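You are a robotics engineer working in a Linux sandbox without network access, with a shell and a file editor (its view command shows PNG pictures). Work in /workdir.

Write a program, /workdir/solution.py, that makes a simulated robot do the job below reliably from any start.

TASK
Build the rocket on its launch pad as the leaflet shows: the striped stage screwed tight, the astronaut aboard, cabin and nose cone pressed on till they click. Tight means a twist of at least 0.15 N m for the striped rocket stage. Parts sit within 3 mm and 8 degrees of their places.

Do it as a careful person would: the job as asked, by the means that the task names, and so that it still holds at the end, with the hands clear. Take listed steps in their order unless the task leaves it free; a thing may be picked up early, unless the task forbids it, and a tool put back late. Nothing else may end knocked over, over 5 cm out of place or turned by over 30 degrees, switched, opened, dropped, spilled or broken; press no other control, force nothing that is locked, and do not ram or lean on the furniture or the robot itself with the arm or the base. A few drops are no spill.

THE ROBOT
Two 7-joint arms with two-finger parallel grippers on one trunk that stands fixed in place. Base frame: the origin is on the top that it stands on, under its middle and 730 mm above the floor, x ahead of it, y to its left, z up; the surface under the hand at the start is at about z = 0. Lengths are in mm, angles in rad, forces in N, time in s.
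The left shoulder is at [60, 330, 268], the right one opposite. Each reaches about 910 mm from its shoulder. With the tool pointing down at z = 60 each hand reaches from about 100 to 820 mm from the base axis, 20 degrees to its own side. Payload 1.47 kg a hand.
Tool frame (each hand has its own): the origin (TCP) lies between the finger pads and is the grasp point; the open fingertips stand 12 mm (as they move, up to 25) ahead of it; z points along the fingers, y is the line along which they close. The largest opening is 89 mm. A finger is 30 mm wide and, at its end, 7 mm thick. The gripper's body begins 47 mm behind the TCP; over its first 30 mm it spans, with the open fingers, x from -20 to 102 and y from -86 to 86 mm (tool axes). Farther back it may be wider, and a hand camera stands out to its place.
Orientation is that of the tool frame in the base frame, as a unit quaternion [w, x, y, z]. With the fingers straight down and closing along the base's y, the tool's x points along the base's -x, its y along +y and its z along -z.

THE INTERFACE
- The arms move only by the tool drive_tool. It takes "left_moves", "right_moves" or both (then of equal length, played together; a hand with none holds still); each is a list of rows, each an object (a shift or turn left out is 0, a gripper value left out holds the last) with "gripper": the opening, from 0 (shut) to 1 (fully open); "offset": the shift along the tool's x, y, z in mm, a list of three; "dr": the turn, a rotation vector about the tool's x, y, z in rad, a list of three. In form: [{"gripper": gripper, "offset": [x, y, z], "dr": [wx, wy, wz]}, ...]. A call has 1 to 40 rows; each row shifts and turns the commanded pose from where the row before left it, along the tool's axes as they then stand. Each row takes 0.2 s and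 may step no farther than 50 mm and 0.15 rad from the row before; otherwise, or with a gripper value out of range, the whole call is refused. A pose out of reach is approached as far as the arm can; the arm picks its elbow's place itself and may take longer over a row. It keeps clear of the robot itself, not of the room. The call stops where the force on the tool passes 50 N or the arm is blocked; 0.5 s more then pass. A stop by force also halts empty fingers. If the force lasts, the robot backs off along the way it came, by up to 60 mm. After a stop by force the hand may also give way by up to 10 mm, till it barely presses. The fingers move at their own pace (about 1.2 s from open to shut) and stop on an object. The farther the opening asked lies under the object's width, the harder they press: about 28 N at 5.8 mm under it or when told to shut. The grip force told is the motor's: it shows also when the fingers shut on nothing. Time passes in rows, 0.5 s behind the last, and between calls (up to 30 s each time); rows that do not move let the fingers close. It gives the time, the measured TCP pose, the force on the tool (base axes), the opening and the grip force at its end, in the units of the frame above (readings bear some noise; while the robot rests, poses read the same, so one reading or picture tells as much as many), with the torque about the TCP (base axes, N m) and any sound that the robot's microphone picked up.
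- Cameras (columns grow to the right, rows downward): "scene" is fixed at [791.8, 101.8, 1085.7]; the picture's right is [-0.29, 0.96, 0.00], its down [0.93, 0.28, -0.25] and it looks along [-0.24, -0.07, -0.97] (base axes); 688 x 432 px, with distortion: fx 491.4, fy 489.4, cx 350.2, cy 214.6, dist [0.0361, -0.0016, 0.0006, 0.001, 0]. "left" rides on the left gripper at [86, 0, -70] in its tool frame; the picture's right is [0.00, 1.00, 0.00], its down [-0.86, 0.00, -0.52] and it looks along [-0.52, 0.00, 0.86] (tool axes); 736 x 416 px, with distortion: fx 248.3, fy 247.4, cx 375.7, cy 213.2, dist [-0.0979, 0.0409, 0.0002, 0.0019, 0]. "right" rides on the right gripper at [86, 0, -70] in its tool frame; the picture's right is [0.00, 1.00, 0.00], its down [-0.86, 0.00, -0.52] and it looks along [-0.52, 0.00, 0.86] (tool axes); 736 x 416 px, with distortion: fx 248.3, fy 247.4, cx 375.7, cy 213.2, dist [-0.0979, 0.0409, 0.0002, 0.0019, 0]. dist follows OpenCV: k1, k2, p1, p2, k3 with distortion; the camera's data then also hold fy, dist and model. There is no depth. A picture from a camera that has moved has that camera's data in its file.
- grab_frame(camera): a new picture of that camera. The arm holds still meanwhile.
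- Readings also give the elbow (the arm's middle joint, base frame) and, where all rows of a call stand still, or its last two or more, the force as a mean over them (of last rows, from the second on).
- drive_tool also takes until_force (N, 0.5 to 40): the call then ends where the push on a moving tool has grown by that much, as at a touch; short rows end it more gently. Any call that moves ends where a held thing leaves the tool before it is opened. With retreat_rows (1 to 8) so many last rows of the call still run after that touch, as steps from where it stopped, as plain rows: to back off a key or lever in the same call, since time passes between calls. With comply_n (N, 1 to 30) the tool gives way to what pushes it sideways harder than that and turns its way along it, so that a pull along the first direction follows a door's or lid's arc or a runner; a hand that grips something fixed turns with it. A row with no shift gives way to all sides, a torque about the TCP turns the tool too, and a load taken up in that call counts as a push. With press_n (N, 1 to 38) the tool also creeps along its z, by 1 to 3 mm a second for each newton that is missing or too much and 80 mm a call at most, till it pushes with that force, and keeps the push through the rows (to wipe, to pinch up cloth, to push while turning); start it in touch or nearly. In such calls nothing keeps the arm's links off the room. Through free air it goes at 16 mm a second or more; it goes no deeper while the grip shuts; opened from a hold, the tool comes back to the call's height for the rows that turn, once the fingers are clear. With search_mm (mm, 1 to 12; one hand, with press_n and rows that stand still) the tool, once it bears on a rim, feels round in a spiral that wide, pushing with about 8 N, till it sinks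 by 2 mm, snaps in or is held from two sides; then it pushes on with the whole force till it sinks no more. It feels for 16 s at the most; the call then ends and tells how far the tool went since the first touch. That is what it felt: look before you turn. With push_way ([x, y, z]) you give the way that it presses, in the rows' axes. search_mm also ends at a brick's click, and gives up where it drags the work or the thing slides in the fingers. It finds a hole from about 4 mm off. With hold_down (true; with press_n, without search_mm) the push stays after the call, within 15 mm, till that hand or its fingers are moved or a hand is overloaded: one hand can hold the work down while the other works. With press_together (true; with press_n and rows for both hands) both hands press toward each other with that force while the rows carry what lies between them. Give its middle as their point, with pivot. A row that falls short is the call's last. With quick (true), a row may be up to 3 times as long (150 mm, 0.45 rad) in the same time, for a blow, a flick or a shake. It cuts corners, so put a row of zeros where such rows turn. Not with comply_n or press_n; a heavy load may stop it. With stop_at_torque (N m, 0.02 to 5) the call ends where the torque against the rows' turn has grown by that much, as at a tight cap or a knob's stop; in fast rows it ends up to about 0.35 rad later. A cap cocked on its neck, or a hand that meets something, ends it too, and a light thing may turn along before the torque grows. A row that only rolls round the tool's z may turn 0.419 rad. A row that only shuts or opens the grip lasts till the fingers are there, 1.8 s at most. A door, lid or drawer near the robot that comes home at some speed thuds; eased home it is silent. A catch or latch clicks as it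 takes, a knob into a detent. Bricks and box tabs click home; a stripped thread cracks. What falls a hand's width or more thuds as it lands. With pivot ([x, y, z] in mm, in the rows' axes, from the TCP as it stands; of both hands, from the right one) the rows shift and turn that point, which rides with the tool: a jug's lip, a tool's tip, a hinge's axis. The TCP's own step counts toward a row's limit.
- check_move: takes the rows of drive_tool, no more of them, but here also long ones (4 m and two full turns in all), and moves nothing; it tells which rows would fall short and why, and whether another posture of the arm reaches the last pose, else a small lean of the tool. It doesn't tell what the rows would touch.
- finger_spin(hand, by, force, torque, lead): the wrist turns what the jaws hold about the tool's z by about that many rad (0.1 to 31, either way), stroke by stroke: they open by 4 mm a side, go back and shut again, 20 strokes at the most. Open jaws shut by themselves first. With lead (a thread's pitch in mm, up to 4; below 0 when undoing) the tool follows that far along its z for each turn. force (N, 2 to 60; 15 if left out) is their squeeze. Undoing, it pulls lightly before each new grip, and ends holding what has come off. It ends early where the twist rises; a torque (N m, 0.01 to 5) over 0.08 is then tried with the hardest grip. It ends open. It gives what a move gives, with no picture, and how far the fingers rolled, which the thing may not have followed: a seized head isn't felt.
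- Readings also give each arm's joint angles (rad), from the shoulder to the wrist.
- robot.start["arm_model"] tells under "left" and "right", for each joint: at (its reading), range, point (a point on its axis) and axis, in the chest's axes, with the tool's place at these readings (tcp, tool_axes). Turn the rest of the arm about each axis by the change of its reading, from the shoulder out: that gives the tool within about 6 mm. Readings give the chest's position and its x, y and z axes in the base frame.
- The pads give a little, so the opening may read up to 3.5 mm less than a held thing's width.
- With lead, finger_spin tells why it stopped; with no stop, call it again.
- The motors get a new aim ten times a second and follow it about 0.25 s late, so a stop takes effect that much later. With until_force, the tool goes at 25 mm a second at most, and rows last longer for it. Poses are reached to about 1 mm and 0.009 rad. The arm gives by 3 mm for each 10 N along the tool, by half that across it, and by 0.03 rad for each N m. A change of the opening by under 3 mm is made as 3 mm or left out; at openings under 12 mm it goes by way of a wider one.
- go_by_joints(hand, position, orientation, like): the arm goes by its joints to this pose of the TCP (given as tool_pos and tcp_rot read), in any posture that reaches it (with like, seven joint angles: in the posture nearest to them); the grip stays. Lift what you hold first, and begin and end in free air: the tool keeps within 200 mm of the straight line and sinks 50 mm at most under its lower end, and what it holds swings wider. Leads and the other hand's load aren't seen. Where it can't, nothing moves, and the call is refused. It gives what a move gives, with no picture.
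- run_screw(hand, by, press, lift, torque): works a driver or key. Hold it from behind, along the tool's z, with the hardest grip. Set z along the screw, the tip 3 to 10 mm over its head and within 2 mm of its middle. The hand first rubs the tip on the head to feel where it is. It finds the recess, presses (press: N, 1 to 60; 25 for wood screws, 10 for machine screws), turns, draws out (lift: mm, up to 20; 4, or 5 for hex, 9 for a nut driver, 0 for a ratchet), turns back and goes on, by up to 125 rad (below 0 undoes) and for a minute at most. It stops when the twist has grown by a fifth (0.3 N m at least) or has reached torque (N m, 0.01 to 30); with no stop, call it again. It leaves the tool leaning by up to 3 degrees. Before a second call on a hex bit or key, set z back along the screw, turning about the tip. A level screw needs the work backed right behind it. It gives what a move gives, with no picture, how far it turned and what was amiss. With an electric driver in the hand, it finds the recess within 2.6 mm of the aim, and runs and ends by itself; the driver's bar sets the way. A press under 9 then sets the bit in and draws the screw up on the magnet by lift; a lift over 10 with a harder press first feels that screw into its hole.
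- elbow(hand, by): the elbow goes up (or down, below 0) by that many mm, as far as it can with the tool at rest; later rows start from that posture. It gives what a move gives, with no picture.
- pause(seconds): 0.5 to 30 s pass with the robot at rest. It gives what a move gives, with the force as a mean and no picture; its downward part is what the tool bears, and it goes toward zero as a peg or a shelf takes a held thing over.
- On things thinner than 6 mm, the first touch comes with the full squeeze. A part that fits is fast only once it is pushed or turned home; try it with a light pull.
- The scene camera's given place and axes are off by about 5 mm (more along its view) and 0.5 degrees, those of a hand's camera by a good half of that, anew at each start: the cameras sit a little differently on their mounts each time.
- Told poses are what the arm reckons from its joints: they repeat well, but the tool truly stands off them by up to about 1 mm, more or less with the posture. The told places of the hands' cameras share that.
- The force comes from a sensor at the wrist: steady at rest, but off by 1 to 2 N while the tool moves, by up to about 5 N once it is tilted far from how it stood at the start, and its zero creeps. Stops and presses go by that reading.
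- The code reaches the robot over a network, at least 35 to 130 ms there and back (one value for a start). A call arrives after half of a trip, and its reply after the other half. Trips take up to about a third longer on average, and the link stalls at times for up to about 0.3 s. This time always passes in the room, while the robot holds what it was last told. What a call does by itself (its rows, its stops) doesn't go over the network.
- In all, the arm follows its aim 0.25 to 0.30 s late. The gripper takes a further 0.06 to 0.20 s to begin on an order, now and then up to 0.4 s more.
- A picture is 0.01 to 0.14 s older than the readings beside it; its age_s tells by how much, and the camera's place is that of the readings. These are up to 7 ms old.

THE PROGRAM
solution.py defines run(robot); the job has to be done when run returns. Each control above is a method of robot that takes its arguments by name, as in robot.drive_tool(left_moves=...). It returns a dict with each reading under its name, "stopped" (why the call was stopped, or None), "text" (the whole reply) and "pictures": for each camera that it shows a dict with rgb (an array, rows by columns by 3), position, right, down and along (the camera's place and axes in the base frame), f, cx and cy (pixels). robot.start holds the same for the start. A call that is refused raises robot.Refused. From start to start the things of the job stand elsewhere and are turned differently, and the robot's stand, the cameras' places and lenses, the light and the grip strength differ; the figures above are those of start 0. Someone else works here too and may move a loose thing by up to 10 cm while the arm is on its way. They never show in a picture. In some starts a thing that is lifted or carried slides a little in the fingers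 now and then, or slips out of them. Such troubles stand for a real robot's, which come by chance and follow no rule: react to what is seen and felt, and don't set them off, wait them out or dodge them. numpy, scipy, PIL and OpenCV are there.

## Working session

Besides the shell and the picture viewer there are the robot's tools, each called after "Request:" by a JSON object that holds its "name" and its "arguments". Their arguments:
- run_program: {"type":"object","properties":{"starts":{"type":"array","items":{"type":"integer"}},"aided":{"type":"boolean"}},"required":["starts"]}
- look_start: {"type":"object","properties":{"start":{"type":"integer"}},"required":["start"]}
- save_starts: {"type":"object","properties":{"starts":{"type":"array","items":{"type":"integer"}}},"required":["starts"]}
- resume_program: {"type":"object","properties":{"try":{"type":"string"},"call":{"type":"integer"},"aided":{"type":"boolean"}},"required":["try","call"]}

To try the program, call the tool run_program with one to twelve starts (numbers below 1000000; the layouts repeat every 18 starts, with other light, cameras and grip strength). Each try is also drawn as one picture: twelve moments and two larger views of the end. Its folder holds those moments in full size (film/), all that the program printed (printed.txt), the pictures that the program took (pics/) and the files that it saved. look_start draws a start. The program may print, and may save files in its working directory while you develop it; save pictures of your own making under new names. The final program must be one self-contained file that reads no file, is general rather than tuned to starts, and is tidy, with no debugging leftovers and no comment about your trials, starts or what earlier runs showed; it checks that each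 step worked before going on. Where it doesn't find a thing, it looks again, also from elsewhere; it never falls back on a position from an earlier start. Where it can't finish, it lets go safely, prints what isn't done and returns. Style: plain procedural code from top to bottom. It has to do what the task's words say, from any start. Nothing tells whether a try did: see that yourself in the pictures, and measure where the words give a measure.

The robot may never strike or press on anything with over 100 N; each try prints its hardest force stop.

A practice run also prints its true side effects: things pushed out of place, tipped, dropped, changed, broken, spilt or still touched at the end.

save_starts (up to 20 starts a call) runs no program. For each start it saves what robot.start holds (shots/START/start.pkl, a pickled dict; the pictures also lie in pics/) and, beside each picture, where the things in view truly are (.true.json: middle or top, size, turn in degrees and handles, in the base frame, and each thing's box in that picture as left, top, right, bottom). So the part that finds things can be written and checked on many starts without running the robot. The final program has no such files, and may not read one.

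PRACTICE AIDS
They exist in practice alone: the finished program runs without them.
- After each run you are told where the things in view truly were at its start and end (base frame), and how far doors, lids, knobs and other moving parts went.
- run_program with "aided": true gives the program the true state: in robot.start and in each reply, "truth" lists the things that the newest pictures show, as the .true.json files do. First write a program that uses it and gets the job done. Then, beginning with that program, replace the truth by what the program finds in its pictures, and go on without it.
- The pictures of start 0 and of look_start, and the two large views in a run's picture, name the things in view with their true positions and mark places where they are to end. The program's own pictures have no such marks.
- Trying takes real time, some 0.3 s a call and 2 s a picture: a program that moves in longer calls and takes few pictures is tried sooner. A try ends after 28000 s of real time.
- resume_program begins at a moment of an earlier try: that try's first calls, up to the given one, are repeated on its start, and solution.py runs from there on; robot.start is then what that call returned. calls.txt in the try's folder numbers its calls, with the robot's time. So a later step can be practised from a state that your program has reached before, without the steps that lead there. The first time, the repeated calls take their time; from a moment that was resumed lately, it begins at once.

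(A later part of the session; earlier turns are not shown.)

```bash
cd /workdir && cat src/f_look.py src/g_find.py
```

```text
# ------------------------------------------------------------------------------------- looking

def pose_of(name):
    return STATE["things"][name]["pose"]


def middle_of(name):
    return carry(pose_of(name), STATE["things"][name]["shape"]["middle"])


def note(name, pose):
    thing = STATE["things"].setdefault(name, dict(kind=kind_of(name), shape=SHAPES[kind_of(name)]))
    thing["pose"] = frame(pose[:3, 3], turn(turn_vector(pose[:3, :3])))


def solids(but=(), near=None, within=400):
    """The things that may hide something, as hidden() takes them."""
    return [(thing["shape"], thing["pose"], 0.5) for name, thing in STATE["things"].items()
            if name not in but and (near is None or np.linalg.norm(middle_of(name) - near) < within + thing["shape"]["radius"])]


def sight_fingers(views):
    """Finds roughly how the hands' cameras sit on their mounts, from where the open fingers show dark."""
    steps = np.arange(-9, 9.1, 0.6)
    shifts = np.array(list(itertools.product(steps, steps, 1.3 * steps[::3])))
    for hand in HANDS:
        own = [view for view in views if view["camera"] == hand]
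        STATE["mount error"][hand] = np.eye(4)
        if own:
            image, tool = np.mean([view["rgb"].mean(2) for view in own], 0), own[0]["tool"]
            points = carry(tool, FINGER_POINTS) - (shifts @ own[0]["told"][:3, :3].T)[:, None]
            outside, inside = (sample(image, project(own[0], points + way * FINGER_OUTWARD @ tool[:3, :3].T)) for way in (0.7, -0.7))
            STATE["mount error"][hand] = shift(*shifts[(outside - inside).sum(1).argmax()])


def calibrate(names, views, reaches):
    """Finds how the cameras sit on their mounts, from the open fingers and from flat-standing things
    in their views, along with the places of those things."""
    cameras = sorted({view["camera"] for view in views})
    slack = np.concatenate([[20, 20, 0.7, 0.002, 0.002, 0.5]] * len(names) + [[4, 4, 4, 0.008, 0.008, 0.008]] * len(cameras) + [[0.3] * 3] * len(views))
    gone = np.zeros(len(slack))
    for reach in reaches:
        rows, values = [np.diag(1 / slack)], [-gone / slack]
        for (k, view), (n, name) in itertools.product(enumerate(views), enumerate(names)):
            eye, origin = camera_pose(view), pose_of(name)[:3, 3]
            mount, own = 6 * (len(names) + cameras.index(view["camera"])), 6 * (len(names) + len(cameras)) + 3 * k
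            points, tangents = seen_outline(view, SHAPES[name], pose_of(name), solids([name], origin, 250))
            block, value = edge_rows(view, points + gone[own:own + 3], tangents, reach, origin)
            along, about = block[:, :3], block[:, 3:] + np.cross(origin - eye[:3, 3], block[:, :3])
            row = np.zeros((len(block), len(slack)))
            row[:, 6 * n:6 * n + 6], row[:, own:own + 3] = block, along
            row[:, mount:mount + 6] = -np.hstack([along @ eye[:3, :3], about @ eye[:3, :3]])
            rows.append(row)
            values.append(value)
        for view in (view for view in views if view["camera"] in HANDS):
            eye, mount = camera_pose(view), 6 * (len(names) + cameras.index(view["camera"]))
            block, value = edge_rows(view, carry(view["tool"], FINGER_POINTS), FINGER_TANGENTS @ view["tool"][:3, :3].T, min(reach, 3), eye[:3, 3])
            row = np.zeros((len(block), len(slack)))
            row[:, mount:mount + 6] = -block @ np.kron(np.eye(2), eye[:3, :3])
            rows.append(row)
            values.append(value)
        step = np.linalg.lstsq(np.vstack(rows), np.concatenate(values), rcond=None)[0]
        gone += step
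        steps = step[:6 * (len(names) + len(cameras))].reshape(-1, 6)
        for name, own in zip(names, steps):
            STATE["things"][name]["pose"] = moved(pose_of(name), own, pose_of(name)[:3, 3])
        for camera, own in zip(cameras, steps[len(names):]):
            STATE["mount error"][camera] = STATE["mount error"][camera] @ frame(own[:3], turn(own[3:]))


def visit(hand, choices, least=15, prices=0):
    """Goes to the easiest of some tool poses. Gives its index, or None if none can be reached."""
    targets, costs = postures(hand, choices, load=load_of(hand), least=least)
    costs += prices + 0.15 * np.abs(targets - joint_angles(hand)).max(1)
    for k in np.argsort(costs)[:5]:
        if np.isfinite(costs[k]) and travel(hand, choices[k], targets[k]):
            return k
    return None


def park(hand):
    """Takes a hand out of the other's way."""
    side = 1 if hand == "left" else -1
    if side * STATE["aim"][hand][1, 3] < 400 or STATE["aim"][hand][2, 3] < 280:
        visit(hand, [pointing_down((x, side * y, z), np.pi + side * 0.3) for x in (340, 400) for y in (430, 480) for z in (320, 380)])


def nearest_hands(point):
    return sorted(HANDS, key=lambda hand: np.linalg.norm(shoulder_of(hand) - point))


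def look_round(hand, point, stations):
    """Views of a point from stations, each given as its turn from the hand's own side, distance and pitch."""
    facing, views = heading(shoulder_of(hand) - point), []
    for turned, distance, pitch in stations:
        if visit(hand, [looking_at(point, distance + more, facing + turned * factor, pitch + lean)
                        for more in (0, 45) for factor in (0.75, 1.25) for lean in (-0.15, 0.15)]) is not None:
            views.append(snap(hand))
    return views


def look_closely(hand, point):
    """Two close views of a point, from the usual sides or else from wherever the hand can see it."""
    views = look_round(hand, point, ((1.1, 175, 0.1), (-1.1, 175, 0.1)))
    stations = np.array(list(itertools.product((180, 230, 290), np.arange(12) * np.pi / 6, (-0.2, 0.1, 0.4, 0.65))))
    choices = np.array([looking_at(point, *station) for station in stations])
    eyes = (choices @ CAMERA_MOUNT)[:, :3, 3]
    for _ in range(2 - len(views)):
        fair = [k for k, eye in enumerate(eyes) if all(angle_between(eye - point, view["told"][:3, 3] - point) > 0.4 for view in views)
                and not hidden(point[None], eye, solids(set(STATE["things"]) - {"leaflet", "stand"}))[0]]
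        if visit(hand, choices[fair], 10, stations[fair, 0] / 25) is not None:
            views.append(snap(hand))
    return views


# ------------------------------------------------------------------------------------- finding

# The ranges of each paint's warmth (red over blue), tint (green over both) and lightness, as
# logarithms of their ratios to the table's, and of the share of print around it.
PAINTS = {
    "red": dict(warmth=(0.4, 9), tint=(-9, -0.12)),
    "orange": dict(warmth=(0.55, 9), tint=(-0.14, 0.2)),
    "wood": dict(warmth=(0.25, 0.7), tint=(0.0, 0.2)),
    "yellow": dict(warmth=(0.015, 0.9), lightness=(-0.1, 9)),
    "blue": dict(warmth=(-9, -0.4)),
    "bluish": dict(warmth=(-9, -0.21)),
    "glass": dict(warmth=(-9, -0.21)),
    "slate": dict(warmth=(-0.28, -0.115), lightness=(-9, 0.1)),
    "grey": dict(warmth=(-0.14, -0.035), lightness=(-0.1, 0.35)),
    "steel": dict(warmth=(-0.2, -0.035)),
    "white": dict(warmth=(-0.2, 0.1), lightness=(0.17, 9)),
    "black": dict(lightness=(-9, -0.6)),
    "paper": dict(warmth=(-0.07, 0.12), print=(0.5, 9)),
}

# For each kind of thing: the leans of its axis in which it can rest, the turn about that axis that
# leaves it as it was (0 for any), and the paint that it is first noticed by.
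LOOKS = {
    "leaflet": ((0,), 2 * np.pi, "paper"),
    "fin board": ((0,), 2 * np.pi, "slate"),
    "hull board": ((0,), np.pi, "slate"),
    "pad": ((0,), np.pi / 2, "grey"),
    "nozzle": ((0, 1.97, np.pi), 0, "black"),
    "tail": ((0, 1.57, np.pi), np.pi / 2, "white"),
    "fin": ((0, 1.57, -1.57), 2 * np.pi, "red"),
    "ring": ((0, 1.57), 0, "blue"),
    "stage": ((0, 1.57, np.pi), 0, "white"),
    "cabin": ((0, 1.57, np.pi), 0, "blue"),
    "astronaut": ((0, 1.57), 0, "orange"),
    "nose": ((0, 1.85), 0, "red"),
}
FURNITURE = ("leaflet", "fin board", "hull board", "pad")

# Steps (shift and turn) that shake a doubtful fit out of a wrong match: each tips a part about its foot.
SHAKES = [size * np.r_[15 * level(angle), level(angle + np.pi / 2)] for size in (0.35, 0.2) for angle in np.arange(6) * np.pi / 3 + size * 3]


def cover(view, mask, points):
    """Blacks out in a mask what the hull of some points covers."""
    points = points[carry(inverse(camera_pose(view)), points)[:, 2] > 12]
    if len(points) > 2:
        cv2.fillConvexPoly(mask, cv2.convexHull(np.clip(project(view, points), -3000, 3000).astype(np.int32)), 0)


def mask_robot(view):
    """Notes which pixels show no arm at all, and which at least not the arm of the other hand."""
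    directions = unit([d for d in itertools.product((-1, 0, 1), repeat=3) if any(d)])
    mask = np.ones(view["rgb"].shape[:2], np.float32)
    if view["camera"] in HANDS:
        mask[-40:, 130:-110] = 0
    for hand in sorted(HANDS, key=lambda hand: hand == view["camera"]):
        view["unobstructed"] = mask.copy() if hand == view["camera"] else mask
        (centres,), radii = arm_balls(hand, joint_angles(hand)[None], finger_gap(hand))
        for centre, radius in zip(centres, radii):
            if np.linalg.norm(centre - view["told"][:3, 3]) > radius + 25:
                cover(view, mask, centre + (radius + 2) * directions)
    view["free"] = mask


def gauge_table(views):
    """Notes the table's colour as each camera shows it."""
    grid = np.array(list(itertools.product(range(200, 660, 12), range(-600, 600, 12), [0.0])))
    for camera in {view["camera"] for view in views}:
        colours = []
        for view in (view for view in views if view["camera"] == camera):
            pixels = project(view, grid)
            colours.append(np.log(sample(view["rgb"], pixels)[:, 0] + 4)[in_picture(view, pixels) & (sample(view["free"], pixels)[:, 0] == 1)])
        colours = np.vstack(colours)
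        warmth = colours[:, 0] - colours[:, 2]
        usual = max(warmth[::20], key=lambda value: (np.abs(warmth - value) < 0.02).sum())
        STATE["table"][camera] = np.median(colours[np.abs(warmth - usual) < 0.03], 0)


def in_range(values, low, high, blur):
    return (np.tanh((values - low) / (blur + 0.15 * abs(low))) - np.tanh((values - high) / (blur + 0.15 * abs(high)))) / 2


def paint_map(view, paint):
    """How well each pixel fits a paint, from 0 to 1."""
    if "colours" not in view:
        logs = (np.log(view["rgb"] + 4) - STATE["table"][view["camera"]]).astype(np.float32)
        warmth, bright = logs[..., 0] - logs[..., 2], logs.max(2)
        slate = in_range(warmth, *PAINTS["slate"]["warmth"], 0.012)
        ground = (slate + in_range(warmth, -0.035, 0.035, 0.012)) * view["free"] * (bright > -0.9) + 1e-4
        total, weight = (cv2.blur(cv2.blur(image.astype(np.float32), (91, 91)), (91, 91)) for image in (ground * (bright + 0.25 * slate), ground))
        ink = (cv2.morphologyEx(bright, cv2.MORPH_BLACKHAT, np.ones((5, 5))) > 0.08) & (bright > -0.7)
        view["colours"] = dict(warmth=warmth, tint=logs[..., 1] - logs[..., ::2].mean(2),
                               print=cv2.blur(cv2.morphologyEx(ink.astype(np.float32), cv2.MORPH_CLOSE, np.ones((37, 37))), (7, 7)),
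                               lightness=bright - total / weight + np.clip(view["rgb"].min(2) - 215, 0, 30) / 200)
    if paint not in view:
        view[paint] = np.prod([in_range(view["colours"][key], *limits, 0.04 if key == "lightness" else 0.012)
                               for key, limits in PAINTS[paint].items()], 0).astype(np.float32)
    return view[paint]


def unexplained(view, names):
    """A mask of the pixels that neither the robot nor a known thing takes, save for the named ones and the flat ones."""
    mask = view["free"].copy()
    for name, thing in STATE["things"].items():
        if name not in names and name not in FURNITURE[1:]:
            for piece in thing["shape"]["pieces"]:
                cover(view, mask, carry(thing["pose"], piece["corners"]))
    mask[[0, -1]] = mask[:, [0, -1]] = 0
    return mask


def view_weight(view, points):
    return (view["focal"][0] / np.maximum(np.linalg.norm(points - view["told"][:3, 3], axis=-1), 200)) ** 2


def sureness(paint, upward):
    """How surely a paint shows as such on a side that faces so far up: white is shaded, glass gleams."""
    return np.clip(upward, 0.3, 1) if paint == "white" else 0.15 if paint == "glass" else 1


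def paint_scores(shape, poses, views, maps):
    """How much of the right paint the shape would cover in each pose, less the wrong paint."""
    some = slice(240)
    points = shape["spots"][some] @ poses[:, :3, :3].transpose(0, 2, 1) + poses[:, None, :3, 3]
    normals = shape["normals"][some] @ poses[:, :3, :3].transpose(0, 2, 1)
    total = np.zeros(len(poses))
    for view, images in zip(views, maps):
        pixels = project(view, points)
        areas = np.maximum((normals * unit(view["told"][:3, 3] - points)).sum(2), 0) * view_weight(view, poses[:1, :3, 3])
        for paint, image in images.items():
            own = shape["paints"][some] == paint
            if own.any():
                total += (np.maximum(sample(image, pixels[:, own]), -sureness(paint, normals[:, own, 2])) * areas[:, own]).sum(1)
    return total


def likely_places(kind, views, maps, middle, within):
    """The places where a patch of the shape's main paint and size is seen."""
    shape, paint = SHAPES[kind], LOOKS[kind][2]
    pitch = shape["radius"] / 8
    steps = np.arange(-within - 3 * shape["radius"], within + 3 * shape["radius"], pitch)
    grid = np.stack(np.meshgrid(middle[0] + steps, middle[1] + steps, 6 + 0.8 * shape["spots"][shape["paints"] == paint, 2].mean()), -1)[:, :, 0]
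    heat, weight = 0, 0.1
    for view, images in zip(views, maps):
        values, share = sample(images[paint], project(view, grid)), view_weight(view, grid)
        heat, weight = heat + share * np.maximum(values, 0), weight + share * np.abs(values)
    heat = cv2.GaussianBlur(heat / weight, (0, 0), 2.5)
    heat -= np.max([cv2.morphologyEx(heat, cv2.MORPH_OPEN, line.astype(np.uint8)) for line in (np.ones((1, 29)), np.ones((29, 1)), np.eye(21), np.eye(21)[::-1])], 0)
    peaks = (heat == cv2.dilate(heat, np.ones((9, 9)))) & (heat > 0.03) & (np.linalg.norm((grid - middle)[..., :2], axis=2) < within)
    return grid[peaks][np.argsort(-heat[peaks])[:6]]


def nudged(shape, poses, steps, highest):
    """The poses moved by steps (shift and turn), with the shape's lowest point between the table and a height."""
    result = poses.copy()
    result[:, :3, :3] = Rotation.from_rotvec(steps[:, 3:]).as_matrix() @ poses[:, :3, :3]
    result[:, :3, 3] += steps[:, :3] + (poses - result)[:, :3, :3] @ shape["middle"]
    lowest = (result[:, 2, :3] @ shape["corners"].T).min(1) + result[:, 2, 3]
    result[:, 2, 3] += np.clip(lowest, 0, highest) - lowest
    return result


def rough_poses(kind, place, views, maps):
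    """Nudges every resting pose of a thing at a place toward more of the right paint. Gives scores
    and poses, the best first."""
    shape, (leans, period, _), loose = SHAPES[kind], LOOKS[kind], kind not in FURNITURE
    poses = np.array([shift(*place) @ spin(angle) @ spin(lean, X) @ shift(*-shape["middle"]) for lean in leans
                      for angle in np.arange(0, 2 * np.pi if abs(np.sin(lean)) > 0.1 else max(period, 0.1), np.pi / 6)])
    poses = nudged(shape, poses, np.zeros((len(poses), 6)), 6 * loose)
    ways = np.diag([0.2 * shape["radius"], 0.2 * shape["radius"], 4, 0.13, 0.13, 0.2])[[0, 1, 5, 2, 3, 4][:6 if loose else 3]]
    for scale, count in ((1, 36), (1, 12), (0.7, 8), (0.5, 6), (0.35, 6), (0.25, 5), (0.15, 5), (0.08, 5)):
        steps = np.vstack([np.zeros(6), scale * ways, -scale * ways])
        scores = paint_scores(shape, nudged(shape, np.repeat(poses, len(steps), 0), np.tile(steps, (len(poses), 1)), 12 * loose), views, maps)
        here, ahead, back = np.split(scores.reshape(len(poses), -1), [1, 1 + len(ways)], 1)
        shares = np.clip((ahead - back) / np.maximum(4 * here - 2 * (ahead + back), 1e-3), -1, 1)
        poses, scores = nudged(shape, poses, scale * shares @ ways, 12 * loose), scores.reshape(len(poses), -1).max(1)
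        axes, kept = poses[:, :3, 2] + poses[:, :3, 0] * (period > 2), []
        for k in np.argsort(-scores):
            if all(angle_between(axes[k], axes[other]) > 0.25 for other in kept):
                kept.append(k)
        poses, scores = poses[kept[:count]], scores[kept[:count]]
    return list(zip(scores, poses))


def edge_support(shape, pose, views, others, riders=()):
    """For each visible point of a shape's outline, how well an edge in the views bears it out."""
    matches = [match_edges(view, *seen_outline(view, shape, pose, others, riders), 2) for view in views]
    return np.concatenate([clearness * np.exp(-(distance / 1.2) ** 2) for _, distance, clearness in matches])


def paint_support(shape, pose, views, others):
    """The share of a shape's visible paint that the views bear out."""
    paints, areas = [], []
    for view in views:
        eye, points = camera_pose(view)[:3, 3], carry(pose, shape["spots"])
        facing, pixels = (shape["normals"] @ pose[:3, :3].T * unit(eye - points)).sum(1), project(view, points)
        seen = (facing > 0.2) & in_picture(view, pixels)
        seen[seen] = ~hidden(points[seen], eye, view["blockers"] + [(shape, pose, 0.6), *others])
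        for paint in set(shape["paints"][seen]):
            own = seen & (shape["paints"] == paint)
            paints += list(sample(paint_map(view, paint), pixels[own])[:, 0])
            areas += list(facing[own] * sureness(paint, shape["normals"][own] @ pose[2, :3]) * view_weight(view, points[own]))
    return np.dot(paints, areas) / (np.sum(areas) + 1)


def judge(shape, pose, views, others=()):
    """The evidence for a shape in a pose: all that its edges gather, and the share of its edges and
    paint that the pictures bear out."""
    edges, painted = edge_support(shape, pose, views, others), paint_support(shape, pose, views, others)
    return (edges - 0.2).sum() * painted, edges.sum() / (len(edges) + 10) * painted


def sharpen(kind, pose, views, others):
    """Fits a kind of thing to the edges, from a rough pose. Gives the evidence, the share borne out and the pose."""
    shape = SHAPES[kind]
    slack = (20, 20, 0.3, 0.002, 0.002, 0.3) if kind in FURNITURE else (10, 10, 10, 0.3, 0.3, 0.5)
    close = max(view_weight(view, pose[:3, 3]) for view in views) > 1
    pose = fit(shape, pose, views, (12, 8, 5, 3, 2)[0 if kind in FURNITURE else 2 - close:], slack, others=others)
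    if LOOKS[kind][1] == np.pi / 2:
        pose = max((pose @ spin(angle) for angle in np.arange(9) * np.pi / 18), key=lambda pose: judge(shape, pose, views, others)[0])
        pose = fit(shape, pose, views, (3, 2), slack, others=others)
    return (*judge(shape, pose, views, others), pose)


def sightings(name, views, masks, middle, within, others):
    """The best pose of a thing at each place where it may be, with the share of it that is borne out."""
    kind = kind_of(name)
    shape = SHAPES[kind]
    maps = [{paint: (2 * paint_map(view, paint) - 1) * mask for paint in set(shape["paints"])} for view, mask in zip(views, masks)]
    rough = sorted((rough_poses(kind, place, views, maps) for place in likely_places(kind, views, maps, middle, within)), key=lambda poses: -poses[0][0])
    groups = [[pose for score, pose in poses if score > max(0.6 * poses[0][0], 0.15 * rough[0][0][0], 0)] for poses in rough[:4]]
    if name in STATE["things"] and np.linalg.norm(middle_of(name) - middle) < within:
        groups.append([pose_of(name), fit(shape, pose_of(name), views, (12, 8, 5), (10, 10, 0.1, 0.002, 0.002, 0.02), others=others)])
    result = []
    for poses in filter(None, groups):
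        place = carry(poses[0], shape["middle"])
        nearby = [solid for solid in others if np.linalg.norm(carry(solid[1], solid[0]["middle"]) - place) < solid[0]["radius"] + shape["radius"] + 100]
        best = sorted(views, key=lambda view: -view_weight(view, place) * sample(view["free"], project(view, carry(poses[0], shape["spots"]))).mean()
                      * in_picture(view, project(view, place)))[:3 + 2 * (kind in FURNITURE)]
        entry = max((sharpen(kind, pose, best, nearby) for pose in poses), key=lambda entry: entry[0])
        for step in SHAKES[:len(SHAKES) * (kind not in FURNITURE)]:
            if 0.06 < entry[1] < 0.45:
                entry = max(entry, sharpen(kind, moved(entry[2], step, carry(entry[2], shape["middle"])), best, nearby), key=lambda entry: entry[0])
        result.append(entry)
    return result


def search(names, views, middle, within):
    """Looks for things within a distance of a place. Gives for those found how much is borne out, and the pose."""
    masks, others = [unexplained(view, names) for view in views], solids(names)
    places, found = [], {}
    for row, name in enumerate(names):
        shape = SHAPES[kind_of(name)]
        for _, share, pose in sorted(sightings(name, views, masks, middle, within, others), key=lambda entry: -entry[0]):
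            place = carry(pose, shape["middle"])
            column = next((k for k, other in enumerate(places) if np.linalg.norm(other - place) < 0.7 * shape["radius"]), len(places))
            places += [place] * (column == len(places))
            doubted = any(name == other and np.linalg.norm(place - spot) < 20 for other, spot in STATE["not there"])
            found.setdefault((row, column), (share * (0.5 if doubted and within > 150 else 1), pose))
    gains = [[np.log1p(found.get((row, column), (0,))[0] / 0.05) for column in range(len(places))] for row in range(len(names))]
    return {names[row]: found[row, column] for row, column in zip(*linear_sum_assignment(gains, maximize=True)) if (row, column) in found}
```

```bash
cd /workdir && cat src/h_locate.py src/i_grasp.py
```

```text
# ------------------------------------------------------------------------------------ locating

TABLE_MIDDLE = np.array([420.0, 0.0, 0.0])
LOOK_ALIKES = (("nozzle",), ("stage", "tail"), ("cabin", "ring"), ("nose",), ("astronaut",))

# Rounds of places that each hand looks at, on its own side of the table: x, y and the camera's heading.
LOOKOUTS = (((540, 20, 2.6), (330, 230, -1.57), (520, 340, 3.14)),
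            ((680, 160, 3.14), (470, 520, -2.4), (200, 150, -0.6), (470, 200, 1.9)))
WIDE = ((0.9, 330, 0.2), (-1.3, 330, 0.2))
ALL_ROUND = ((-1.7, 260, 0.1), (-0.9, 200, 0.35), (0, 215, -0.15), (0.9, 260, 0.4), (1.7, 215, 0.0))


def overview(lookouts):
    """Views of the whole table."""
    views = []
    for hand, side in zip(HANDS, (1, -1)):
        park(other_hand(hand))
        for x, y, yaw in lookouts:
            if visit(hand, [looking_at((x, side * y, 0), distance, side * yaw, 0.33) for distance in (450, 480)]) is not None:
                views.append(snap(hand))
    park("right")
    return views + [snap("scene")]


def find(names, views, middle, within, least=0.1):
    """Notes the places of the named things that the views show clearly enough. Gives their names."""
    found = {name: pose for name, (share, pose) in search(names, views, middle, within).items() if share > least}
    for name, pose in found.items():
        note(name, pose)
    return list(found)


def survey():
    """Finds the leaflet, the boards, the pad and the parts, and how the cameras sit on their mounts."""
    note("stand", np.eye(4))
    for hand in HANDS:
        drive(hand, shift(z=max(0, 350 - STATE["aim"][hand][2, 3])) @ STATE["aim"][hand])
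    views = []
    for lookouts in LOOKOUTS:
        views += overview(lookouts)
        sight_fingers(views)
        gauge_table(views)
        if len([name for names in (FURNITURE[:1], FURNITURE[1:3], FURNITURE[3:]) for name in find(names, views, TABLE_MIDDLE, 680)]) == len(FURNITURE):
            break
    if "pad" not in STATE["things"]:
        raise Trouble("the launch pad is not to be seen")
    boards = [name for name in FURNITURE[1:3] if name in STATE["things"]]
    for board in boards:
        hand = nearest_hands(middle_of(board))[0]
        views += look_round(hand, middle_of(board), [(0, 380, 0.25)])
        park(hand)
    calibrate(boards + ["pad"], views, (8, 5, 3, 2, 1.5))
    if "fin board" in boards:
        for k, name in enumerate(FINS):
            note(name, pose_of("fin board") @ shift(-84.6, 50 * k - 65, 13))
    for names in LOOK_ALIKES:
        find(names, views, TABLE_MIDDLE, 680)
    study_pad()


def study_pad():
    """Measures the pad, and with it the cameras, from close by and all round."""
    for _ in range(3):
        middle, views = middle_of("pad"), []
        for hand in HANDS:
            park(other_hand(hand))
            views += look_round(hand, middle - 12 * Z, ALL_ROUND)
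        if views and find(["pad"], views, middle, 140) and min(judge(SHAPES["pad"], pose_of("pad"), [view])[1] for view in views) > 0.05:
            calibrate(["pad"], views, (5, 3, 2, 2, 1.5, 1.5))
            return
        find(["pad"], overview(LOOKOUTS[0]), TABLE_MIDDLE, 680)
    raise Trouble("the launch pad could not be measured")


def refit(name, views, reaches, slack):
    """Moves a thing onto its edges in the views, without spinning a round one. Gives the share of it that they bear out."""
    thing, others = STATE["things"][name], solids([name], middle_of(name), 150)
    before, pose = thing["pose"], fit(thing["shape"], thing["pose"], views, reaches, slack, others=others)
    if not LOOKS[thing["kind"]][1]:
        pose[:3, :3] = swing(before[:3, 2], pose[:3, 2]) @ before[:3, :3]
    note(name, pose)
    return judge(thing["shape"], thing["pose"], views, others)[1]


def measure(name, views):
    """Fits a loose part closely; one that stands nearly upright stands quite so. Gives the share borne out."""
    share = refit(name, views, (3, 2, 1.5), (20, 20, 20, 0.5, 0.5, 0.5))
    if name not in FINS and angle_between(pose_of(name)[:3, 2], Z) < 0.05:
        note(name, moved(pose_of(name), np.r_[0, 0, 0, turn_vector(swing(pose_of(name)[:3, 2], Z))], middle_of(name)))
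        share = refit(name, views, (2, 1.5), (5, 5, 5, 0.001, 0.001, 0.3))
    return share


def locate(name, attempt):
    """Finds a loose part, looking ever wider till close views bear it out. Gives the hand that looked and its views."""
    kin = [other for group in (*LOOK_ALIKES, (name,) * (name in FINS)) if name in group for other in group if other not in STATE["rocket"]]
    for hand in HANDS:
        set_gap(hand, FULL_GAP)
    last = middle_of(name) * [1, 1, 0] if name in STATE["things"] else None
    if last is not None and STATE["things"][name].pop("fallen", False):
        del STATE["things"][name]
    for lookouts in (None, WIDE, *LOOKOUTS):
        if lookouts is WIDE and last is not None:
            hand = nearest_hands(last)[0]
            park(other_hand(hand))
            find([name], look_round(hand, last, WIDE) + [snap("scene")], last, 260)
        elif lookouts in LOOKOUTS:
            find(kin, overview(lookouts), TABLE_MIDDLE, 680)
        for _ in range(2):
            if name not in STATE["things"]:
                break
            middle = middle_of(name)
            for hand in nearest_hands(middle)[::-1 if attempt % 3 == 2 else 1]:
                park(other_hand(hand))
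                views = look_closely(hand, middle)
                if len(views) == 2:
                    break
            found = search(kin, views, middle, 130) if views else {}
            for other, (share, pose) in found.items():
                if share > (0.2 if other == name else 0.45):
                    note(other, pose)
            if found.get(name, (0,))[0] <= 0.2:
                STATE["not there"].append((name, middle))
                del STATE["things"][name]
            elif np.linalg.norm(middle_of(name) - middle) < 30:
                measure(name, views)
                return hand, views
    raise Trouble(f"the {name} is not to be found")


def move_rocket(pose):
    change = pose @ inverse(pose_of("pad"))
    for name in ["pad", *STATE["rocket"]]:
        note(name, change @ pose_of(name))


def track_rocket(views, within=15, but=None):
    """Follows the pad with all that is on it, but for one part, within a distance of where it was.
    Tells whether the views bear it out."""
    shape, names = SHAPES["pad"], ["pad", *(name for name in STATE["rocket"] if name != but)]
    rest = dict(others=solids(names, middle_of("pad"), 150),
                riders=[(STATE["things"][name]["shape"], inverse(pose_of("pad")) @ pose_of(name)) for name in names[1:]])
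    steps = np.arange(-within, within + 0.1, 1.5 if within < 50 else 3)
    shifts = np.array([shift(x, y) for x, y in itertools.product(steps, steps)])
    spins = np.array([spin(angle) for angle in np.arange(-1, 1, 0.02) * (np.pi if within > 50 else 0.3)])
    pose, results = pose_of("pad"), []
    for changes, credit in ((None, 0.02), (shifts, 0.012), (spins, 0)):
        if changes is not None:
            pose = scan(shape, pose if changes is spins else pose_of("pad"), views, changes, **rest)
        pose = fit(shape, pose, views, (3, 2, 1.5), (3, 3, 0.3, 0.001, 0.001, 0.01), **rest)
        edges = edge_support(shape, pose, views, **rest)
        results.append((edges.sum() / (len(edges) + 10) + credit, pose))
    share, pose = max(results, key=lambda result: result[0])
    print('   track', np.array([r[0] for r in results]), (pose - pose_of("pad"))[:3, 3], 'yaw', round(np.degrees(heading((inverse(pose_of("pad")) @ pose)[:3, 0])), 1))  # DEV
    if share > 0.28:
        move_rocket(pose)
    return share > 0.28


def find_rocket():
    """Looks for a pad that is no longer where it was, with a free hand."""
    hand = next(hand for hand in nearest_hands(middle_of("pad")) if not STATE["held"][hand])
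    park(other_hand(hand))
    for stations in (WIDE, ALL_ROUND):
        if track_rocket(look_round(hand, middle_of("pad"), stations), 150):
            track_rocket(look_round(hand, middle_of("pad"), ((1.1, 280, 0.1), (-1.1, 280, 0.1))))
            park(hand)
            return
    raise Trouble("the launch pad is not to be seen")


# ------------------------------------------------------------------------------------ handling

# For each kind of part: its width between the pads; the point that it is put on by and how far the
# fingertips go past that point; and the height on its axis that it is turned over by.
GRIPS = {
    "nozzle": (41.5, (0, 0, 4), 2, 6),
    "tail": (48, (0, 0, 30), 11, 22),
    "fin": (4, (29, 0, 39), 11, None),
    "ring": (52, (0, 0, 5), 3, 5),
    "stage": (48, (0, 0, 36), 12, 30),
    "cabin": (48, (0, 0, 24), 11, 20),
    "astronaut": (16, (0, 0, 37), 6, 19),
    "nose": (55, (0, 0, 13), 8, 12),
}
APPROACH = 45
LYING = {"nose": 2.0, "nozzle": 1.97}  # how far the axis of a lying cone is from upright
FIN_STANCE = spin(-0.58, Y)  # a loose fin stands on its tip and the foot of its rib


def grasp_pose(kind, azimuth):
    """The tool's pose, in the part's frame, that a kind of part is put on with."""
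    width, point, bite, _ = GRIPS[kind]
    return pointing_down(point, azimuth) @ shift(z=bite - finger_reach(width))


def turns_of(kind):
    """The turns about its axis that leave a kind of part as it was."""
    return {"fin": np.zeros(1), "tail": np.arange(4) * np.pi / 2}.get(kind, np.arange(16) * np.pi / 8)


def open_grasps(hand, name, grasps, costs):
    """Yields those of some grasps that the hand can make, the easiest first: each one's index and
    cost, the fingers' opening and the posture that the approach starts from."""
    thing = STATE["things"][name]
    width = GRIPS[thing["kind"]][0]
    tools, body = thing["pose"] @ np.array(grasps), np.array([ball for ball in hand_balls(width) if ball[3] > 10])
    fair = np.array([k for k, tool in enumerate(tools) if tool[2, 2] < -0.35 and abs(tool[2, 1]) < 0.4
                     and (depth(thing["shape"], carry(grasps[k], body[:, :3])) + body[:, 3]).max() < 0], int)
    for gap in (width + 16, width + 8)[:2 * bool(len(fair))]:
        joints, effort = postures(hand, tools[fair] @ shift(z=finger_reach(width) - finger_reach(gap)), gap, spare=[name], least=0.3)
        effort += np.array(costs)[fair] + 6 * np.abs(tools[fair, 2, 1]) + 3 * (1 + tools[fair, 2, 2]) + 3 * (gap < width + 16)
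        for k in np.argsort(effort)[:min(12, np.isfinite(effort).sum())]:
            way = straight_way(hand, joints[k], tools[fair[k]] @ shift(z=-APPROACH))
            if way is not None and clearance(hand, way, gap, spare=[name]) > 0.3:
                yield fair[k], effort[k], gap, way[-1]


def best_grasp(hand, name, grasps, costs, sequel):
    """The easiest of some grasps that the hand can get to, counting what sequel says it costs to
    go on from there. Gives the cost, the grasp, the opening and the posture."""
    best = (np.inf,)
    for k, cost, gap, posture in open_grasps(hand, name, grasps, costs):
        if cost + 0.3 < best[0]:
            cost += sequel(k)
            if cost < best[0] and plan_travel(hand, pose_of(name) @ grasps[k] @ shift(z=-APPROACH), posture):
                best = cost, grasps[k], gap, posture
    return best


def plan_mounting(hand, name, seats):
    """The best grasp for putting a part on one of its seats."""
    kind = kind_of(name)
    azimuths = np.array([0, np.pi]) if kind == "fin" else heading(pose_of(name)[2, :3]) + np.arange(24) * np.pi / 12
    grasps = [grasp_pose(kind, azimuth) for azimuth in azimuths]
    return best_grasp(hand, name, grasps, 2.5 * (azimuths > 0) * (kind == "fin"),
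                      lambda k: postures(hand, [seat @ grasps[k] for seat in seats], GRIPS[kind][0], spare=[name], least=0.3)[1].min())


def free_spots(name):
    """The three places on the boards that are farthest from other parts, for each board."""
    spots = []
    for board, places in (("hull board", itertools.product((-60, 0, 60), (-80, 0, 80))), ("fin board", ((55, -80), (55, 80)))):
        if board in STATE["things"]:
            points = carry(pose_of(board), np.array([(x, y, 12.0) for x, y in places]))
            room = np.min([-depth(thing["shape"], carry(inverse(thing["pose"]), points + 10 * Z))
                           for other, thing in STATE["things"].items() if other not in (name, board)], 0)
            spots += [points[k] for k in np.argsort(-room)[:3] if room[k] > 50]
    return spots


def side_grasp(kind, azimuth, lean):
    """The tool's pose, in the part's frame, that takes a round part across its axis."""
    width, _, _, height = GRIPS[kind]
    return pointing_down(height * Z, azimuth, lean) @ shift(z=min(width / 3, 11) - finger_reach(width))


def plan_setting_down(hand, name, grasp):
    """Ways to set down a part that is held by a grasp, the best first: each one's cost and tool pose.
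    It may lean as far as it rights itself from; else it is laid where a next grasp can stand it up."""
    shape, kind = SHAPES[kind_of(name)], kind_of(name)
    standing = FIN_STANCE @ grasp if name in FINS else grasp
    lean, side = angle_between(standing[:3, 2], -Z), np.sign(standing[2, 0] + 1e-9)
    steady = 0.1 if name in FINS else 0.65 * np.arctan2(shape["corners"][:, 0].max(), shape["middle"][2])
    spots = sorted(free_spots(name), key=lambda spot: np.linalg.norm(spot - shoulder_of(hand)))[:3]
    ways = [(np.inf, None)]
    for left, price in ((0, 0), (steady / 2, 1), (steady, 5), (LYING.get(kind, np.pi / 2), 14)):
        if price < ways[0][0] and abs(lean - left) < 1.2 and left < 2 * lean + 0.01 and spots:
            tools = np.array([pointing_down(spot, yaw, side * (lean - left)) for spot in spots for yaw in np.arange(8) * np.pi / 4])
            tools[:, 2, 3] -= (carry(inverse(grasp), shape["corners"]) @ tools[0, 2, :3]).min()
            parts = tools @ inverse(grasp)
            costs = price + postures(hand, tools, GRIPS[kind][0] + 14, spare=[name], least=0.3)[1]
            costs += np.linalg.norm((parts[:, :3, 3] + 200 * parts[:, :3, 2] - TABLE_MIDDLE)[:, :2], axis=1) / 200
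            if left > 1:
                again = [side_grasp(kind, heading(parts[0, 2, :3]) + azimuth, tilt) for azimuth, tilt in ((0, 1.1), (np.pi, -1.1))]
                costs += np.min([postures(hand, parts @ other, GRIPS[kind][0] + 16, spare=[name], least=0.3)[1] for other in again], 0).clip(0, 10)
            ways = sorted(ways + list(zip(costs, tools)), key=lambda way: way[0])
    return ways


def plan_turning(hand, name):
    """The best grasp for setting a round part down elsewhere, upright if it can be."""
    up = pose_of(name)[2, :3]
    choices = [(heading(up) + azimuth, lean, lift) for azimuth in (np.arange(12) * np.pi / 6 if abs(up[2]) > 0.8 else (0, np.pi))
               for lean in np.arange(-2.6, 2.61, 0.2 + 0.2 * (abs(up[2]) > 0.8)) for lift in (0, 4, 8)]
    grasps = [shift(*lift * up) @ side_grasp(name, azimuth, lean) for azimuth, lean, lift in choices]
    return best_grasp(hand, name, grasps, [0.3 * lift + 4 * abs(lean) for _, lean, lift in choices],
                      lambda k: plan_setting_down(hand, name, grasps[k])[0][0])


def fit_in_hand(name, view):
    """How a held part sits in the fingers: as it did, unless the view bears out a slide clearly better."""
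    thing, tool = STATE["things"][name], view["tool"]
    shape, others = thing["shape"], solids([name], tool[:3, 3], 150)
    ahead, roll = (0.12, 0.004) if name in FINS else (1, 0.1)
    poses = [fit(shape, tool @ thing["in hand"], [view], (3, 2, 1.5), (ahead, 0.2, 0.15, 0.004, 0.003, roll), tool[:3, :3], others)]
    for slide, swivel in itertools.product((0, 3, 6, 10, -3), (0, 0.12, -0.12)):
        pose = tool @ shift(z=slide) @ spin(swivel, Y) @ thing["in hand"]
        poses.append(fit(shape, pose, [view], (5, 3, 2, 1.5), (ahead, 0.3, 4, 0.01, 0.1, roll), tool[:3, :3], others))
    evidence = [(edge_support(shape, pose, [view], others) - 0.2).sum() for pose in poses]
    print('   in hand evidence', np.round(evidence))  # DEV
    evidence[0] += 0.15 * abs(evidence[0]) + 5
    best = poses[np.argmax(evidence)]
    pixels = np.abs(project(view, carry(best, shape["corners"])) - project(view, carry(poses[0], shape["corners"]))).max()
    print('   pixels', pixels)  # DEV
    return inverse(tool) @ (poses[0] if name in FINS and pixels < 4.5 else best)


def look_in_hand(hand):
    """Measures how the part sits in the fingers. Gives the view."""
    view, name = snap(hand), STATE["held"][hand]
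    thing = STATE["things"][name]
    was = thing["in hand"]  # DEV
    thing["in hand"] = fit_in_hand(name, view)
    show('in hand', thing["in hand"] @ inverse(was))  # DEV
    note(name, view["tool"] @ thing["in hand"])
    return view


def pick_up(hand, name, views, grasp, gap, posture):
    """Takes a part by a planned grasp, after a last look, and lifts it."""
    thing = STATE["things"][name]
    set_gap(hand, gap)
    if not travel(hand, thing["pose"] @ grasp @ shift(z=-APPROACH), posture):
        raise Trouble(f"the {hand} hand did not get to the {name}")
    view, before = snap(hand), thing["pose"]
    measure(name, views + [view])
    share = judge(thing["shape"], thing["pose"], [view], solids([name], middle_of(name), 150))[1]
    show(f'last look, share {share:.2f}', thing["pose"], before)  # DEV
    if share < 0.15:
        raise Trouble(f"the {name} is no longer where it was")
    tare(hand)
    drive(hand, thing["pose"] @ grasp @ shift(z=-30), 20)
    drive(hand, thing["pose"] @ grasp, 4, until_force=6)
    if np.linalg.norm((told_pose(hand) - thing["pose"] @ grasp)[:3, 3]) > 3:
        raise Trouble(f"the fingers met something beside the {name}")
    width = set_gap(hand, 0)
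    print('   gripped', name, width, STATE["now"][hand + "_gripper_force"])  # DEV
    if not -3.6 < width - GRIPS[thing["kind"]][0] < 3 or width < 1.5:
        raise Trouble(f"the fingers missed the {name}")
    STATE["held"][hand], thing["in hand"], thing["width"] = name, inverse(grasp), width
    drive(hand, shift(z=35) @ STATE["aim"][hand], 12)
    look_in_hand(hand)


def back_off(hand):
    """Opens the fingers and draws them back."""
    STATE["held"][hand] = None
    set_gap(hand, max(finger_gap(hand) + 14, 20))
    drive(hand, STATE["aim"][hand] @ shift(z=-APPROACH), 15)


def set_down(hand):
    """Sets the held part down on a free place of a board."""
    name = STATE["held"][hand]
    thing = STATE["things"][name]
    for _ in range(3):
        grasp = inverse(thing["in hand"])
        goals = [tool for cost, tool in plan_setting_down(hand, name, grasp)[:8] if np.isfinite(cost)]
        goal = next((tool for tool in goals if visit(hand, [shift(z=25) @ tool], 2) is not None), None)
        if goal is None:
            raise Trouble(f"no free place for the {name}")
        look_in_hand(hand)
        if angle_between(thing["in hand"][:3, 2], grasp[2, :3]) < 0.06:
            break
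    print('   set down lean', np.degrees(angle_between(thing["pose"][:3, 2], Z)).round(), 'tool', np.degrees(angle_between(goal[:3, 2], -Z)).round(), middle_of(name))  # DEV
    tare(hand)
    drive(hand, shift(z=-8) @ goal, 2.5, until_force=3)
    bear_down(hand, 0, 1)
    back_off(hand)
    axis = thing["pose"][:3, 2]
    if axis[2] > 0.7 and name not in FINS:
        thing["pose"] = frame(thing["pose"][:3, 3] * [1, 1, 0] + 12 * Z, swing(axis, Z) @ thing["pose"][:3, :3])


def rearrange(hand, name, views):
    """Moves a part that is badly placed for taking to a free place, upright if it can."""
    for hand in (hand, other_hand(hand))[:2 * (name not in FINS)]:
        park(other_hand(hand))
        cost, *plan = plan_turning(hand, name)
        print('   turning cost', hand, cost)  # DEV
        if np.isfinite(cost):
            pick_up(hand, name, views, *plan)
            set_down(hand)
            return
    raise Trouble(f"no grasp for the {name}")
```

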